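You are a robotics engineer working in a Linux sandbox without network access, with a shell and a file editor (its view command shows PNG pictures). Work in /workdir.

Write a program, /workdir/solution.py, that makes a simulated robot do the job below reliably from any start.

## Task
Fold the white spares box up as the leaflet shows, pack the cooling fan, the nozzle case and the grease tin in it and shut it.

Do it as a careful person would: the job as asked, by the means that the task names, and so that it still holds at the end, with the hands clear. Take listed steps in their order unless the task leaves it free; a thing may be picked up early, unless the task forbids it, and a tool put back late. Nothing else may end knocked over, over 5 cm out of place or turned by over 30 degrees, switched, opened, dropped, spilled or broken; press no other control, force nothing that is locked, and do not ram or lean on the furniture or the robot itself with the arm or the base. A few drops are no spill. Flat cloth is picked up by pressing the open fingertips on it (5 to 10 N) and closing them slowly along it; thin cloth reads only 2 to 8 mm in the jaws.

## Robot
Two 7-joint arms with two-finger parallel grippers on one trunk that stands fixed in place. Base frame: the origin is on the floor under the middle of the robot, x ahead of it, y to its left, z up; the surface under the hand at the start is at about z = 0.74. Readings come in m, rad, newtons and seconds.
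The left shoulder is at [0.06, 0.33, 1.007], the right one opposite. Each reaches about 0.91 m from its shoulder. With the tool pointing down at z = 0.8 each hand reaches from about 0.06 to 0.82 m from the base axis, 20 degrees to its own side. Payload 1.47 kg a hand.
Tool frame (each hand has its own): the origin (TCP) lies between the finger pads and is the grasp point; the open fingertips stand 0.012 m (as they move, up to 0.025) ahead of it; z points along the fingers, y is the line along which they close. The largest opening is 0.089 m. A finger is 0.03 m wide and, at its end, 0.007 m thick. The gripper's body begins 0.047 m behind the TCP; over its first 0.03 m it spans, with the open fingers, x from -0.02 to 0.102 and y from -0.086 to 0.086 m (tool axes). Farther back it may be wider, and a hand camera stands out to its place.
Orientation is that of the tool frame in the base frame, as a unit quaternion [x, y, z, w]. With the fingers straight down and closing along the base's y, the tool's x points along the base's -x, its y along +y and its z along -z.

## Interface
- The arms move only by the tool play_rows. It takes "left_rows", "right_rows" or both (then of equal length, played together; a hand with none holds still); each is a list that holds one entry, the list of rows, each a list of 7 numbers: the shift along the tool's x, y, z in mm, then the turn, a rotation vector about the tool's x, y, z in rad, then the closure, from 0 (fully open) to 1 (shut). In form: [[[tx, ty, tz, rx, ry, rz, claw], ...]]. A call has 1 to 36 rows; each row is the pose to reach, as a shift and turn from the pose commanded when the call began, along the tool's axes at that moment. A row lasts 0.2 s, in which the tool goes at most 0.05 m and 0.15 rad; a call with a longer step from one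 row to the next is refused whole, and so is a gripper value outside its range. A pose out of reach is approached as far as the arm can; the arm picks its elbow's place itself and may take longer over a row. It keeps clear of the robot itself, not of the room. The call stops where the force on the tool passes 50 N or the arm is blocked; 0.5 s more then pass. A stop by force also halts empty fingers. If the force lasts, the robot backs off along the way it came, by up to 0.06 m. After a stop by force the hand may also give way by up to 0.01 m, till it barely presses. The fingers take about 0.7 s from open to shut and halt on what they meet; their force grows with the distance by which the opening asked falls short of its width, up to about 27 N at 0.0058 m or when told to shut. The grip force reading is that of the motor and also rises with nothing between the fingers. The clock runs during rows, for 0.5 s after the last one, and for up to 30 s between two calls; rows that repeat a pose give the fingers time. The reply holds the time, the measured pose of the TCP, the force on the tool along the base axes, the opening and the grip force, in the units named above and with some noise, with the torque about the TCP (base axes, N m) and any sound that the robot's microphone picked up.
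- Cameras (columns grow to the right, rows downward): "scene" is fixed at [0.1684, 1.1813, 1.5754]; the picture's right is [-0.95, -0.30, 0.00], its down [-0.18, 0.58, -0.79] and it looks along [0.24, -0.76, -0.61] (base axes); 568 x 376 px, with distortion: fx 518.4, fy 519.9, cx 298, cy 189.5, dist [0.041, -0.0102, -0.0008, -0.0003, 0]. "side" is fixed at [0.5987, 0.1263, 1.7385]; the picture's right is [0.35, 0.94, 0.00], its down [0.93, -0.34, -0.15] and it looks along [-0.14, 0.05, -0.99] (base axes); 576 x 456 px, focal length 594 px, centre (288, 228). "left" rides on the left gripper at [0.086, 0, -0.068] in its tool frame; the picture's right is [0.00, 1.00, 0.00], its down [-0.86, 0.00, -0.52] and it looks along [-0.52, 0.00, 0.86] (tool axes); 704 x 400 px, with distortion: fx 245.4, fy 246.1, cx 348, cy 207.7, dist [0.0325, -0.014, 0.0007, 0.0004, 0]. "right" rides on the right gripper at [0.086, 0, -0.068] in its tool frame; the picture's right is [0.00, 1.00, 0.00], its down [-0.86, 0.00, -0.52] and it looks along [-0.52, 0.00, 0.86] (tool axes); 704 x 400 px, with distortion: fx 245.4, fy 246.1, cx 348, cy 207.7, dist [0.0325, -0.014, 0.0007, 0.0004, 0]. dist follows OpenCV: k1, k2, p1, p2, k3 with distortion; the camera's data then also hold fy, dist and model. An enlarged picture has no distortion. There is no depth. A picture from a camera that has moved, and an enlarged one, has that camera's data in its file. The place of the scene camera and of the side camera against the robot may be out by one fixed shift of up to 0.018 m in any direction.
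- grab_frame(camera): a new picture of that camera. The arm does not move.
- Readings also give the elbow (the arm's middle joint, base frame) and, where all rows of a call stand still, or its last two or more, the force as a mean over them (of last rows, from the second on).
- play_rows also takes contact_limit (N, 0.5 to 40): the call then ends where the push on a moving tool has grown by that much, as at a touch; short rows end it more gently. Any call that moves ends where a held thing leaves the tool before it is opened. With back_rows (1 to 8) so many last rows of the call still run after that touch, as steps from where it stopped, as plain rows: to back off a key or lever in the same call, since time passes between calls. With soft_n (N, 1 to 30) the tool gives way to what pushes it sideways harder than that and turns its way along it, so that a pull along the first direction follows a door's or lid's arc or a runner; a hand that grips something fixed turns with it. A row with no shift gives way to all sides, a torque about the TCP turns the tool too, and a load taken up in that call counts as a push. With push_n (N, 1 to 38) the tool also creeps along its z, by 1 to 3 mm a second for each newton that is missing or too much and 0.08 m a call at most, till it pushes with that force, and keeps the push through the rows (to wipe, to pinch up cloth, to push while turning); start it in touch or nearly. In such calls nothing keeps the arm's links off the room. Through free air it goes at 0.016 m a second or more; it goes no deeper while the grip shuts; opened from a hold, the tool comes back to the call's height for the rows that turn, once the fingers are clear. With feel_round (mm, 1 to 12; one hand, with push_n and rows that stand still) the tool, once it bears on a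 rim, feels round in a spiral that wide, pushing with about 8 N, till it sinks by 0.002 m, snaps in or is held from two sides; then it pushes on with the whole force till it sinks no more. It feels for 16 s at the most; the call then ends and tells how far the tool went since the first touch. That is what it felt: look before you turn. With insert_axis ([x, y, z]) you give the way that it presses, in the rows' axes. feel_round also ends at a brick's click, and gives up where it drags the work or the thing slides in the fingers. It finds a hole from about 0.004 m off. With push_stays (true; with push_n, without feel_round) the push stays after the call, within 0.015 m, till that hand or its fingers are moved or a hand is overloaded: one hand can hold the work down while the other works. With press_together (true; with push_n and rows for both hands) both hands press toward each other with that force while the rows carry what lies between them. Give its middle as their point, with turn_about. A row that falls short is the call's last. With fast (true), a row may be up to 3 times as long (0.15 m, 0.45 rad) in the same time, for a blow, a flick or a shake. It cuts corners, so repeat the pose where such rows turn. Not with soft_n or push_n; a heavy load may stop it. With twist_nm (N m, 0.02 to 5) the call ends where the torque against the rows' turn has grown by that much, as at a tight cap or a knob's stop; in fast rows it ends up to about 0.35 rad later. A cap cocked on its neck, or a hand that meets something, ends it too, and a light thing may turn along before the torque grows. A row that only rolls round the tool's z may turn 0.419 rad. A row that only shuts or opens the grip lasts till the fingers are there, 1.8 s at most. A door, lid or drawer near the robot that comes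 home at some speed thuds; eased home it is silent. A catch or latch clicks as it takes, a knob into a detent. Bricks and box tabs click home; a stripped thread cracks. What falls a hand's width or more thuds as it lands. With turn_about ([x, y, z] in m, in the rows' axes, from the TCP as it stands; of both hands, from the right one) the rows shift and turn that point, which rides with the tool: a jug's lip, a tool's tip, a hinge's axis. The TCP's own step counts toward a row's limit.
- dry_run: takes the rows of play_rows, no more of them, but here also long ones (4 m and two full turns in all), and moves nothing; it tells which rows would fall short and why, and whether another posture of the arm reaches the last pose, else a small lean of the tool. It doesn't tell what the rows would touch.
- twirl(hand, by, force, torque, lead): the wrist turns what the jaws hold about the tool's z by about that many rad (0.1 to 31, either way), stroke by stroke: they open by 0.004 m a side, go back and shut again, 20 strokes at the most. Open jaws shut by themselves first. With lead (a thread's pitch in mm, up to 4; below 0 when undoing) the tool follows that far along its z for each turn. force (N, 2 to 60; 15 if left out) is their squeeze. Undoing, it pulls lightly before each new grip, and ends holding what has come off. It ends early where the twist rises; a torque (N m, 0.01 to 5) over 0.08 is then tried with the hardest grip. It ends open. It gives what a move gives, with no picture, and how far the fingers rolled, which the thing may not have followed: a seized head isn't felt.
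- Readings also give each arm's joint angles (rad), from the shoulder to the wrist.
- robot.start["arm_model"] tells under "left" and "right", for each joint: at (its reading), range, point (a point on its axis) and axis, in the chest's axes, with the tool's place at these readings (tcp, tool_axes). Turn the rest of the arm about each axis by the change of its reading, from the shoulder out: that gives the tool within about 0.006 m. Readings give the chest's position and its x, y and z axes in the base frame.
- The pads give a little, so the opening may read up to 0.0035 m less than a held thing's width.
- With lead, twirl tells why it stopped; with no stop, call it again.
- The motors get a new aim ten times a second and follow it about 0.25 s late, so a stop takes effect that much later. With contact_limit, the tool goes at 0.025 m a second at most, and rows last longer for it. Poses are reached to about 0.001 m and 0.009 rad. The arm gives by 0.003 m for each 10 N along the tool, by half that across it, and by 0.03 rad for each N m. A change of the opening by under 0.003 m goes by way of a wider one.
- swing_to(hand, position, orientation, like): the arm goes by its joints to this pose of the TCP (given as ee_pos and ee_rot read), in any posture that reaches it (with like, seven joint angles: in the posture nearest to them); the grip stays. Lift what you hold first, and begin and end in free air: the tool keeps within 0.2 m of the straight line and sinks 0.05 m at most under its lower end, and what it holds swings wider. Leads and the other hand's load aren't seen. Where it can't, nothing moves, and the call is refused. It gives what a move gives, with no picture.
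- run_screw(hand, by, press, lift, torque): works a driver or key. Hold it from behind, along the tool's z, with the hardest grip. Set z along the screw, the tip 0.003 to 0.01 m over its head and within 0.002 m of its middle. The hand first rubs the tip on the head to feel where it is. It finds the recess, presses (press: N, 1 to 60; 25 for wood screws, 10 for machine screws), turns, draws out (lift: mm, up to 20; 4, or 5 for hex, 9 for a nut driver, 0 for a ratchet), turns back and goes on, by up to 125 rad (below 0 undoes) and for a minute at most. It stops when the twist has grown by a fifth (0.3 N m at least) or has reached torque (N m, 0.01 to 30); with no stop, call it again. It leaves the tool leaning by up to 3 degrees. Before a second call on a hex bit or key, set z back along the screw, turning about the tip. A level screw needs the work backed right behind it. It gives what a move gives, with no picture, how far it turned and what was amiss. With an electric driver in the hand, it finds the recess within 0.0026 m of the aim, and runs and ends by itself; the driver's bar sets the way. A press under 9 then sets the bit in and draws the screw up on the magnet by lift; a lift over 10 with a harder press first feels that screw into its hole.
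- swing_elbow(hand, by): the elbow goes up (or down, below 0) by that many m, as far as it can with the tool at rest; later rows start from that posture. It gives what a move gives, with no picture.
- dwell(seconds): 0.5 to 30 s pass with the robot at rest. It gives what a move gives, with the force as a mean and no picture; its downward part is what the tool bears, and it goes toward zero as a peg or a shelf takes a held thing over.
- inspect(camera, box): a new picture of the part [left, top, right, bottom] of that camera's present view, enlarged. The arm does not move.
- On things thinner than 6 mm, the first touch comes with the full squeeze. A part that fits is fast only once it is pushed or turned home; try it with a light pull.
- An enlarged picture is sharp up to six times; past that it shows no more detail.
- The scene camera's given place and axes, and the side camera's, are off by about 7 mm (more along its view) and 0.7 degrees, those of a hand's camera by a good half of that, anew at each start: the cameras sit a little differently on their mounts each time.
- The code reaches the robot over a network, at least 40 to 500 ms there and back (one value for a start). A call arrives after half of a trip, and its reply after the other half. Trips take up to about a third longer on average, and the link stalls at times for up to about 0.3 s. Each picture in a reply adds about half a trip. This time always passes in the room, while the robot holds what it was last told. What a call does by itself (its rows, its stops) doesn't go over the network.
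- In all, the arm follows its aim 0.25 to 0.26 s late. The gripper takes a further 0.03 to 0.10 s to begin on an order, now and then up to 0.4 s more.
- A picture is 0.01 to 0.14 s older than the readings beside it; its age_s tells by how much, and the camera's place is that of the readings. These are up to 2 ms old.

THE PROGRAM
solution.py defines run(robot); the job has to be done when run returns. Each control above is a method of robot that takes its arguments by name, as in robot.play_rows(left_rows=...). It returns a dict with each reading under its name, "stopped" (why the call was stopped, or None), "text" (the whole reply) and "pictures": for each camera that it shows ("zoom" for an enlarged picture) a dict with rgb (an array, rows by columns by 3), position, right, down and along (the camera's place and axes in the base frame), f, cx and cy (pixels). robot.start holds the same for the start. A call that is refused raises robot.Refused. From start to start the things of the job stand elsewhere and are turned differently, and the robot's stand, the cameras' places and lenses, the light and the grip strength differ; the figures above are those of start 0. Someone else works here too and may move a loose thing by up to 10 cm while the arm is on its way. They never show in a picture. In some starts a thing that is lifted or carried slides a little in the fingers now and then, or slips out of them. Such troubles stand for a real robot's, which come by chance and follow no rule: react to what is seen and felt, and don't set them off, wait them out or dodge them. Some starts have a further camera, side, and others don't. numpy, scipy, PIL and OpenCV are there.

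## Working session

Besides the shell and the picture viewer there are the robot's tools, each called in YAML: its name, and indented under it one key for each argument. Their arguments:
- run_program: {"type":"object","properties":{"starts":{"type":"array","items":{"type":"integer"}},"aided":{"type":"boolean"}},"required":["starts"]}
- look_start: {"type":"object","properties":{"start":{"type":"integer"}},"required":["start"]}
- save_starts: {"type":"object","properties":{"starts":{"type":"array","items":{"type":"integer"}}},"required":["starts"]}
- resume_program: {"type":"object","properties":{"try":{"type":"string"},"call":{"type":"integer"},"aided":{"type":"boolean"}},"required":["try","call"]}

Start 0 reads:
clock: 0.0
left_ee_pos: [0.4022, 0.2969, 1.0442]
left_ee_rot: [0.0, 1.0, 0.0, 0.0]
left_ft_force: [-0.1, -0.3, -0.8]
left_moment: [0.02, -0.01, 0.01]
left_grip_width: 0.0888
left_grip_force: 0.1
left_joint angles: [0.513, -0.492, -0.332, 2.257, -0.159, 1.358, -2.889]
left_elbow: [-0.0139, 0.3908, 1.2881]
right_ee_pos: [0.4834, -0.1267, 1.0566]
right_ee_rot: [0.0, 1.0, 0.0, 0.001]
right_ft_force: [0.1, 0.0, 1.3]
right_moment: [-0.01, 0.03, 0.04]
right_grip_width: 0.0889
right_grip_force: 0.1
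right_joint angles: [0.374, -0.037, 0.073, 1.824, 0.002, 1.351, -2.697]
right_elbow: [0.101, -0.3087, 1.3015]
chest position: [0.0, 0.0002, 1.0073]
chest axes: [[1.0, 0.0004, 0.0], [-0.0004, 1.0, 0.0], [0.0, 0.0, 1.0]]
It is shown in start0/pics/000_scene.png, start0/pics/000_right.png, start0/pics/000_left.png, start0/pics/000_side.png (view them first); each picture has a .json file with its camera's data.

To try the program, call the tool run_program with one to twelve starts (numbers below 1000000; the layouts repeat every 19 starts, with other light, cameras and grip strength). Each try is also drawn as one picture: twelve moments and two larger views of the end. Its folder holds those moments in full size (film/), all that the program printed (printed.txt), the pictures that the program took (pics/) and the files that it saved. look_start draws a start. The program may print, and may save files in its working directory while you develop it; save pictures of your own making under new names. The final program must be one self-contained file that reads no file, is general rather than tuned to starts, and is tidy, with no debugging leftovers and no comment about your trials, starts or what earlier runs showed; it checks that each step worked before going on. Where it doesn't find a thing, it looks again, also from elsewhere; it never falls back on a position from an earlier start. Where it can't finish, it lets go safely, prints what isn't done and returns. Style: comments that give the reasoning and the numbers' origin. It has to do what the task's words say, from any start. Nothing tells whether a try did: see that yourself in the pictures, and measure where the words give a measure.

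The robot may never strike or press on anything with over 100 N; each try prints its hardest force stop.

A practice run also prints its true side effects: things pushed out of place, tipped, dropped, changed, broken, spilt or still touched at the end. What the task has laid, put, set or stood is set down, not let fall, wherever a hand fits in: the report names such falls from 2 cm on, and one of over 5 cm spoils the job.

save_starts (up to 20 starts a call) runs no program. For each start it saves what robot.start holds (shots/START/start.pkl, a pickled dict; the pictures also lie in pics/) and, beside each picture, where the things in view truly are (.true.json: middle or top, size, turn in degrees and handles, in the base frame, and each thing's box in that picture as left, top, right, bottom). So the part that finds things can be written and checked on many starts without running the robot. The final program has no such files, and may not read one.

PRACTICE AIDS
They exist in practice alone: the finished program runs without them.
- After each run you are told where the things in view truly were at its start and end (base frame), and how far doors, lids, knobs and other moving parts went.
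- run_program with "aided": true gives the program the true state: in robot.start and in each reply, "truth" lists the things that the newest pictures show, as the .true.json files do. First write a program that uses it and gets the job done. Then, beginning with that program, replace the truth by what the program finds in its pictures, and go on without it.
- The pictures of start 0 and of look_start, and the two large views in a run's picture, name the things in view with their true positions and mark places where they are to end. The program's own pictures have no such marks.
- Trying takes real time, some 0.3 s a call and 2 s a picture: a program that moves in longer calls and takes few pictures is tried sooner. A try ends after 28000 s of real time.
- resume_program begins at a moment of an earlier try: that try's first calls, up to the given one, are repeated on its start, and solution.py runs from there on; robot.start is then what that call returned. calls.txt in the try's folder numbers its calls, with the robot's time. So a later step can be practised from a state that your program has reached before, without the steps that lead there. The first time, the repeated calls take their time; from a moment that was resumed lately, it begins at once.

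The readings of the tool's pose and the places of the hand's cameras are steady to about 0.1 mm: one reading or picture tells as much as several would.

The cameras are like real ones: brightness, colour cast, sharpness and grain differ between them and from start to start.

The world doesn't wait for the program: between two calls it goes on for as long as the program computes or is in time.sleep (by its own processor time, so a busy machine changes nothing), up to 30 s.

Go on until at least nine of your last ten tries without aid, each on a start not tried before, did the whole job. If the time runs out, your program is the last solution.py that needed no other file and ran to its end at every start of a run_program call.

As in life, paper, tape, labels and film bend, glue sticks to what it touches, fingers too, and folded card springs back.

```bash
cd /workdir; ls -laR . | head -50; for f in start0/pics/*.json; do echo $f; cat $f; echo; done; nproc; free -g; python3 -c "import numpy, scipy, cv2, PIL; print(numpy.__version__, scipy.__version__, cv2.__version__, PIL.__version__)"; python3 --version
```

```text
.:
total 16
drwxr-xr-x  4 agent agent 4096 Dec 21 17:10 .
drwxr-xr-x 22 root  root  4096 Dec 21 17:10 ..
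drwxr-xr-x  2 agent agent 4096 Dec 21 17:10 pics
drwxr-xr-x  3 agent agent 4096 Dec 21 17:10 start0

./pics:
total 8
drwxr-xr-x 2 agent agent 4096 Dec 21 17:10 .
drwxr-xr-x 4 agent agent 4096 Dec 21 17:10 ..

./start0:
total 12
drwxr-xr-x 3 agent agent 4096 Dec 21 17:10 .
drwxr-xr-x 4 agent agent 4096 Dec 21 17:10 ..
drwxr-xr-x 2 agent agent 4096 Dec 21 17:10 pics

./start0/pics:
total 1376
drwxr-xr-x 2 agent agent   4096 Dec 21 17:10 .
drwxr-xr-x 3 agent agent   4096 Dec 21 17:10 ..
-rw-r--r-- 1 agent agent    271 Jan  1  1970 000_left.json
-rw-r--r-- 1 agent agent 360612 Jan  1  1970 000_left.png
-rw-r--r-- 1 agent agent    273 Jan  1  1970 000_right.json
-rw-r--r-- 1 agent agent 346117 Jan  1  1970 000_right.png
-rw-r--r-- 1 agent agent    277 Jan  1  1970 000_scene.json
-rw-r--r-- 1 agent agent 297417 Jan  1  1970 000_scene.png
-rw-r--r-- 1 agent agent    197 Jan  1  1970 000_side.json
-rw-r--r-- 1 agent agent 370150 Jan  1  1970 000_side.png
start0/pics/000_left.json
{"position": [0.317, 0.2971, 1.1116], "right": [-0.0014, 1.0, 0.0011], "down": [0.8557, 0.0006, 0.5174], "along": [0.5174, 0.0017, -0.8557], "f": 245.4, "cx": 348.0, "cy": 207.7, "fy": 246.1, "dist": [0.0325, -0.014, 0.0007, 0.0004, 0], "model": "radial", "age_s": 0.035}
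start0/pics/000_right.json
{"position": [0.397, -0.1264, 1.1245], "right": [-0.0006, 1.0, 0.0016], "down": [0.8552, -0.0003, 0.5183], "along": [0.5183, 0.0017, -0.8552], "f": 245.4, "cx": 348.0, "cy": 207.7, "fy": 246.1, "dist": [0.0325, -0.014, 0.0007, 0.0004, 0], "model": "radial", "age_s": 0.048}
start0/pics/000_scene.json
{"position": [0.1684, 1.1813, 1.5754], "right": [-0.9536, -0.3012, 0.0], "down": [-0.1832, 0.5802, -0.7936], "along": [0.239, -0.7568, -0.6084], "f": 518.4, "cx": 298.0, "cy": 189.5, "fy": 519.9, "dist": [0.041, -0.0102, -0.0008, -0.0003, 0], "model": "radial", "age_s": 0.103}
start0/pics/000_side.json
{"position": [0.5987, 0.1263, 1.7385], "right": [0.3473, 0.9377, 0.0], "down": [0.9274, -0.3435, -0.1484], "along": [-0.1392, 0.0516, -0.9889], "f": 594.5, "cx": 288.0, "cy": 228.0, "age_s": 0.048}
2
               total        used        free      shared  buff/cache   available
Mem:               3           0           3           0           0           3
Swap:              0           0           0
2.3.5 1.16.1 4.12.0 12.3.0
Python 3.13.15
```

View /workdir/start0/pics/000_scene.png

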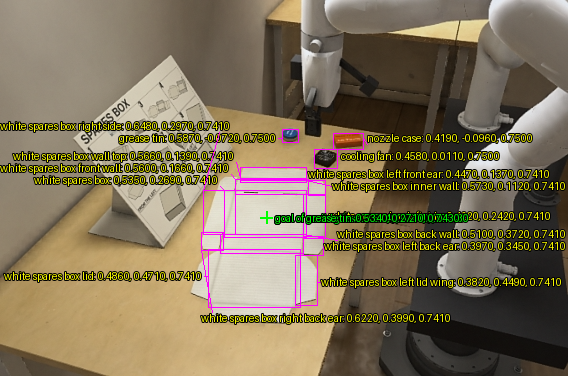

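View /workdir/start0/pics/000_side.png

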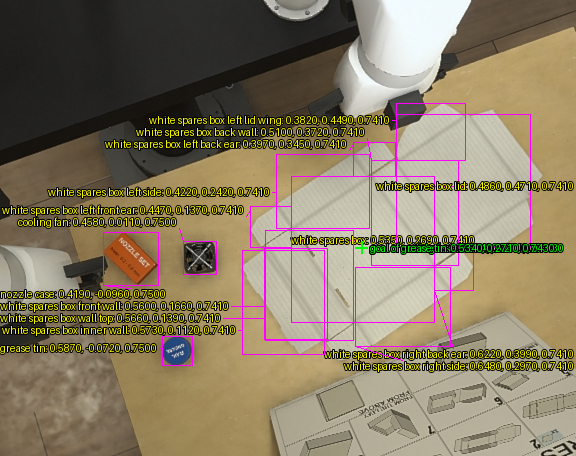

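View /workdir/start0/pics/000_left.png

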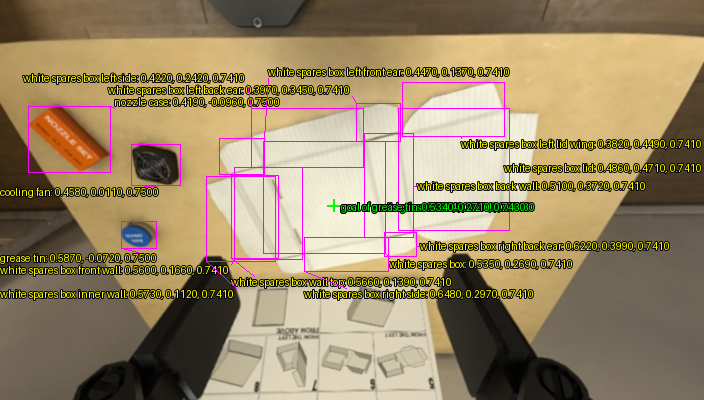

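View /workdir/start0/pics/000_right.png

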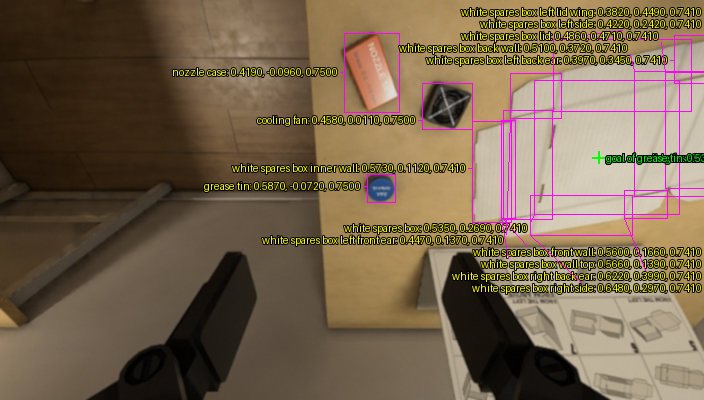

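save_starts:
  starts: [0,1,2,3,4,5,6,7,8,9,10,11,12,13,14,15,16,17,18]

```text
shots/0: start.pkl, pics/000_scene.true.json, pics/000_right.true.json, pics/000_left.true.json, pics/000_side.true.json
shots/1: start.pkl, pics/000_scene.true.json, pics/000_right.true.json, pics/000_left.true.json, pics/000_side.true.json
shots/2: start.pkl, pics/000_scene.true.json, pics/000_right.true.json, pics/000_left.true.json, pics/000_side.true.json
shots/3: start.pkl, pics/000_scene.true.json, pics/000_right.true.json, pics/000_left.true.json, pics/000_side.true.json
shots/4: start.pkl, pics/000_scene.true.json, pics/000_right.true.json, pics/000_left.true.json, pics/000_side.true.json
shots/5: start.pkl, pics/000_scene.true.json, pics/000_right.true.json, pics/000_left.true.json, pics/000_side.true.json
shots/6: start.pkl, pics/000_scene.true.json, pics/000_right.true.json, pics/000_left.true.json, pics/000_side.true.json
shots/7: start.pkl, pics/000_scene.true.json, pics/000_right.true.json, pics/000_left.true.json, pics/000_side.true.json
shots/8: start.pkl, pics/000_scene.true.json, pics/000_right.true.json, pics/000_left.true.json, pics/000_side.true.json
shots/9: start.pkl, pics/000_scene.true.json, pics/000_right.true.json, pics/000_left.true.json, pics/000_side.true.json
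shots/10: start.pkl, pics/000_scene.true.json, pics/000_right.true.json, pics/000_left.true.json, pics/000_side.true.json
shots/11: start.pkl, pics/000_scene.true.json, pics/000_right.true.json, pics/000_left.true.json, pics/000_side.true.json
shots/12: start.pkl, pics/000_scene.true.json, pics/000_right.true.json, pics/000_left.true.json, pics/000_side.true.json
shots/13: start.pkl, pics/000_scene.true.json, pics/000_right.true.json, pics/000_left.true.json, pics/000_side.true.json
shots/14: start.pkl, pics/000_scene.true.json, pics/000_right.true.json, pics/000_left.true.json, pics/000_side.true.json
shots/15: start.pkl, pics/000_scene.true.json, pics/000_right.true.json, pics/000_left.true.json, pics/000_side.true.json
shots/16: start.pkl, pics/000_scene.true.json, pics/000_right.true.json, pics/000_left.true.json, pics/000_side.true.json
shots/17: start.pkl, pics/000_scene.true.json, pics/000_right.true.json, pics/000_left.true.json, pics/000_side.true.json
shots/18: start.pkl, pics/000_scene.true.json, pics/000_right.true.json, pics/000_left.true.json, pics/000_side.true.json
```

```bash
cd /workdir; ls shots/0 shots/0/pics; cat shots/0/pics/000_side.true.json; echo; python3 -c "
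import pickle
d=pickle.load(open('shots/0/start.pkl','rb'))
for k,v in d.items():
    if k=='pictures':
        for c,p in v.items(): print(c,{a:(b if a!='rgb' else b.shape) for a,b in p.items()})
    else: print(k,repr(v))
"
```

```text
shots/0:
pics
start.pkl

shots/0/pics:
000_left.json
000_left.png
000_left.true.json
000_right.json
000_right.png
000_right.true.json
000_scene.json
000_scene.png
000_scene.true.json
000_side.json
000_side.png
000_side.true.json
{"time_s": 0.0, "things": [{"name": "white spares box", "centre": [0.535, 0.269, 0.741], "size": [0.183, 0.163, 0.003], "yaw": 14.0, "tilt": 0, "foot_top_z": [0.74, 0.743], "box": [291, 176, 434, 322]}, {"name": "cooling fan", "centre": [0.458, 0.011, 0.75], "size": [0.05, 0.05, 0.02], "yaw": 165.0, "tilt": 0, "foot_top_z": [0.74, 0.76], "box": [183, 241, 216, 274]}, {"name": "white spares box inside", "top": [0.534, 0.271, 0.743], "size": [0.156, 0.126], "yaw": 14.0}, {"name": "nozzle case", "centre": [0.419, -0.096, 0.75], "size": [0.078, 0.046, 0.02], "yaw": 26.0, "tilt": 0, "foot_top_z": [0.74, 0.76], "box": [103, 232, 158, 285]}, {"name": "grease tin", "centre": [0.587, -0.072, 0.75], "size": [0.045, 0.045, 0.02], "yaw": -88.0, "tilt": 0, "foot_top_z": [0.74, 0.76], "box": [162, 336, 192, 365]}, {"name": "white spares box left back ear", "centre": [0.397, 0.345, 0.741], "handles": [[0.402, 0.367, 0.741]], "moves": "turns", "axis": [0.97, 0.24, 0.0], "pivot": [0.403, 0.318, 0.741], "now": 0.0, "shut_open": [90.0, 0.0], "box": [353, 142, 395, 176]}, {"name": "white spares box left side", "centre": [0.422, 0.242, 0.741], "moves": "turns", "axis": [-0.24, 0.97, 0.0], "pivot": [0.446, 0.248, 0.741], "now": 0.0, "shut_open": [90.0, 0.0], "box": [276, 154, 369, 228]}, {"name": "white spares box back wall", "centre":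 [0.51, 0.372, 0.741], "moves": "turns", "axis": [0.97, 0.24, 0.0], "pivot": [0.515, 0.349, 0.741], "now": -0.0, "shut_open": [90.0, 0.0], "box": [371, 160, 458, 265]}, {"name": "white spares box left lid wing", "centre": [0.382, 0.449, 0.741], "handles": [[0.366, 0.456, 0.741]], "moves": "turns", "axis": [-0.24, 0.97, 0.0], "pivot": [0.401, 0.45, 0.741], "now": 0.0, "shut_open": [90.0, 0.0], "box": [396, 103, 465, 160]}, {"name": "white spares box left front ear", "centre": [0.447, 0.137, 0.741], "handles": [[0.462, 0.118, 0.741]], "moves": "turns", "axis": [-0.97, -0.24, 0.0], "pivot": [0.44, 0.166, 0.741], "now": -0.0, "shut_open": [90.0, 0.0], "box": [250, 206, 291, 247]}, {"name": "white spares box lid", "centre": [0.486, 0.471, 0.741], "moves": "turns", "axis": [0.97, 0.24, 0.0], "pivot": [0.504, 0.396, 0.741], "now": 0.0, "shut_open": [90.0, 0.0], "box": [396, 114, 530, 247]}, {"name": "white spares box front wall", "centre": [0.56, 0.166, 0.741], "moves": "turns", "axis": [-0.97, -0.24, 0.0], "pivot": [0.554, 0.19, 0.741], "now": -0.0, "shut_open": [90.0, 0.0], "box": [265, 230, 353, 340]}, {"name": "white spares box wall top", "centre": [0.566, 0.139, 0.741], "moves": "turns", "axis": [-0.97, -0.24, 0.0], "pivot": [0.565, 0.142, 0.741], "now": -0.0, "shut_open": [90.0, 0.0], "box": [264, 248, 327, 339]}, {"name": "white spares box right back ear", "centre": [0.622, 0.399, 0.741], "handles": [[0.613, 0.419, 0.741]], "moves": "turns", "axis": [0.97, 0.24, 0.0], "pivot": [0.63, 0.373, 0.741], "now": 0.0, "shut_open": [90.0, 0.0], "box": [434, 250, 473, 290]}, {"name": "white spares box right side", "centre": [0.648, 0.297, 0.741], "moves": "turns", "axis": [0.24, -0.97, 0.0], "pivot": [0.624, 0.291, 0.741], "now": 0.0, "shut_open": [90.0, 0.0], "box": [355, 267, 450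, 346]}, {"name": "white spares box inner wall", "centre": [0.573, 0.112, 0.741], "handles": [[0.576, 0.096, 0.741]], "moves": "turns", "axis": [-0.97, -0.24, 0.0], "pivot": [0.567, 0.136, 0.741], "now": 0.0, "shut_open": [90.0, 0.0], "box": [242, 250, 324, 354]}]}
stopped None
text 'clock: 0.0\nleft_ee_pos: [0.4022, 0.2969, 1.0442]\nleft_ee_rot: [0.0, 1.0, 0.0, 0.0]\nleft_ft_force: [-0.1, -0.3, -0.8]\nleft_moment: [0.02, -0.01, 0.01]\nleft_grip_width: 0.0888\nleft_grip_force: 0.1\nleft_joint angles: [0.513, -0.492, -0.332, 2.257, -0.159, 1.358, -2.889]\nleft_elbow: [-0.0139, 0.3908, 1.2881]\nright_ee_pos: [0.4834, -0.1267, 1.0566]\nright_ee_rot: [0.0, 1.0, 0.0, 0.001]\nright_ft_force: [0.1, 0.0, 1.3]\nright_moment: [-0.01, 0.03, 0.04]\nright_grip_width: 0.0889\nright_grip_force: 0.1\nright_joint angles: [0.374, -0.037, 0.073, 1.824, 0.002, 1.351, -2.697]\nright_elbow: [0.101, -0.3087, 1.3015]\nchest position: [0.0, 0.0002, 1.0073]\nchest axes: [[1.0, 0.0004, 0.0], [-0.0004, 1.0, 0.0], [0.0, 0.0, 1.0]]'
clock 0.0
left_ee_pos [0.4022, 0.2969, 1.0442]
left_ee_rot [0.0, 1.0, 0.0, 0.0]
left_ft_force [-0.1, -0.3, -0.8]
left_moment [0.02, -0.01, 0.01]
left_grip_width 0.0888
left_grip_force 0.1
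left_joint angles [0.513, -0.492, -0.332, 2.257, -0.159, 1.358, -2.889]
left_elbow [-0.0139, 0.3908, 1.2881]
right_ee_pos [0.4834, -0.1267, 1.0566]
right_ee_rot [0.0, 1.0, 0.0, 0.001]
right_ft_force [0.1, 0.0, 1.3]
right_moment [-0.01, 0.03, 0.04]
right_grip_width 0.0889
right_grip_force 0.1
right_joint angles [0.374, -0.037, 0.073, 1.824, 0.002, 1.351, -2.697]
right_elbow [0.101, -0.3087, 1.3015]
chest position [0.0, 0.0002, 1.0073]
chest axes [[1.0, 0.0004, 0.0], [-0.0004, 1.0, 0.0], [0.0, 0.0, 1.0]]
scene {'position': array([0.1684, 1.1813, 1.5754]), 'right': array([-0.9536, -0.3012,  0.    ]), 'down': array([-0.1832,  0.5802, -0.7936]), 'along': array([ 0.239 , -0.7568, -0.6084]), 'f': 518.4, 'cx': 298.0, 'cy': 189.5, 'fy': 519.9, 'dist': array([ 0.041 , -0.0102, -0.0008, -0.0003,  0.    ]), 'model': 'radial', 'age_s': 0.103, 'rgb': (376, 568, 3)}
right {'position': array([ 0.397 , -0.1264,  1.1245]), 'right': array([-6.0e-04,  1.0e+00,  1.6e-03]), 'down': array([ 8.552e-01, -3.000e-04,  5.183e-01]), 'along': array([ 0.5183,  0.0017, -0.8552]), 'f': 245.4, 'cx': 348.0, 'cy': 207.7, 'fy': 246.1, 'dist': array([ 0.0325, -0.014 ,  0.0007,  0.0004,  0.    ]), 'model': 'radial', 'age_s': 0.048, 'rgb': (400, 704, 3)}
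left {'position': array([0.317 , 0.2971, 1.1116]), 'right': array([-0.0014,  1.    ,  0.0011]), 'down': array([8.557e-01, 6.000e-04, 5.174e-01]), 'along': array([ 0.5174,  0.0017, -0.8557]), 'f': 245.4, 'cx': 348.0, 'cy': 207.7, 'fy': 246.1, 'dist': array([ 0.0325, -0.014 ,  0.0007,  0.0004,  0.    ]), 'model': 'radial', 'age_s': 0.035, 'rgb': (400, 704, 3)}
side {'position': array([0.5987, 0.1263, 1.7385]), 'right': array([0.3473, 0.9377, 0.    ]), 'down': array([ 0.9274, -0.3435, -0.1484]), 'along': array([-0.1392,  0.0516, -0.9889]), 'f': 594.5, 'cx': 288.0, 'cy': 228.0, 'age_s': 0.048, 'rgb': (456, 576, 3)}
arm_model {'left': {'at': [0.51278, -0.49253, -0.33144, 2.25654, -0.15813, 1.35734, -2.88904], 'range': [[-3.05433, 3.05433], [-2.02458, 2.05949], [-3.05433, 3.05433], [-0.05236, 3.15905], [-3.05433, 3.05433], [-1.65806, 3.10669], [-3.05433, 3.05433]], 'point': [[0.06, 0.33, 0.0], [0.06, 0.33, 0.0], [-0.0607, 0.398, 0.2582], [-0.0142, 0.3914, 0.2816], [0.3287, 0.3157, 0.2839], [0.3287, 0.3157, 0.2839], [0.4023, 0.2967, 0.1869]], 'axis': [[0.0, 0.0, -1.0], [0.4906, 0.8714, 0.0], [0.412, -0.232, -0.8811], [0.214, 0.9646, -0.1539], [-0.9464, 0.2438, 0.2119], [0.2494, 0.9684, 0.0], [0.0, 0.0, 1.0]], 'slides': [False, False, False, False, False, False, False], 'tcp': [0.4023, 0.2967, 0.0371], 'tool_axes': [[-1.0, -0.0004, 0.0], [-0.0004, 1.0, 0.0], [0.0, 0.0, -1.0]]}, 'right': {'at': [0.37298, -0.03578, 0.07295, 1.82439, 0.00262, 1.35158, -2.69566], 'range': [[-3.05433, 3.05433], [-2.02458, 2.05949], [-3.05433, 3.05433], [-0.05236, 3.15905], [-3.05433, 3.05433], [-1.65806, 3.10669], [-3.05433, 3.05433]], 'point': [[0.06, -0.33, 0.0], [0.06, -0.33, 0.0], [0.0502, -0.3338, 0.2928], [0.0976, -0.3112, 0.2947], [0.4144, -0.1598, 0.2963], [0.4144, -0.1598, 0.2963], [0.4831,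 -0.127, 0.1994]], 'axis': [[0.0, 0.0, 1.0], [-0.3644, 0.9313, 0.0], [-0.0334, -0.013, 0.9994], [-0.4312, 0.9022, -0.0026], [0.8812, 0.4205, -0.2161], [-0.4307, 0.9025, -0.0001], [0.0013, 0.0005, -1.0]], 'slides': [False, False, False, False, False, False, False], 'tcp': [0.4833, -0.1269, 0.0496], 'tool_axes': [[-1.0, 0.0006, -0.0013], [0.0006, 1.0, 0.0005], [0.0013, 0.0005, -1.0]]}}
```

```bash
cd /workdir; mkdir -p v; python3 -c "
from PIL import Image
ims=[Image.open(f'shots/{i}/pics/000_side.png') for i in range(19)]
print([i.size for i in ims])
for k in range(2):
    W=Image.new('RGB',(576*4,456*3))
    for j,im in enumerate(ims[k*12:k*12+12]): W.paste(im.resize((576,456)),((j%4)*576,(j//4)*456))
    W.save(f'v/side{k}.png')
ims[0].resize((576*3,456*3),Image.LANCZOS).save('v/s0.png')
"
```

```text
[(576, 456), (576, 456), (576, 456), (576, 456), (576, 456), (576, 456), (576, 456), (576, 456), (576, 456), (576, 456), (576, 456), (576, 456), (576, 456), (576, 456), (576, 456), (576, 456), (576, 456), (576, 456), (576, 456)]
```

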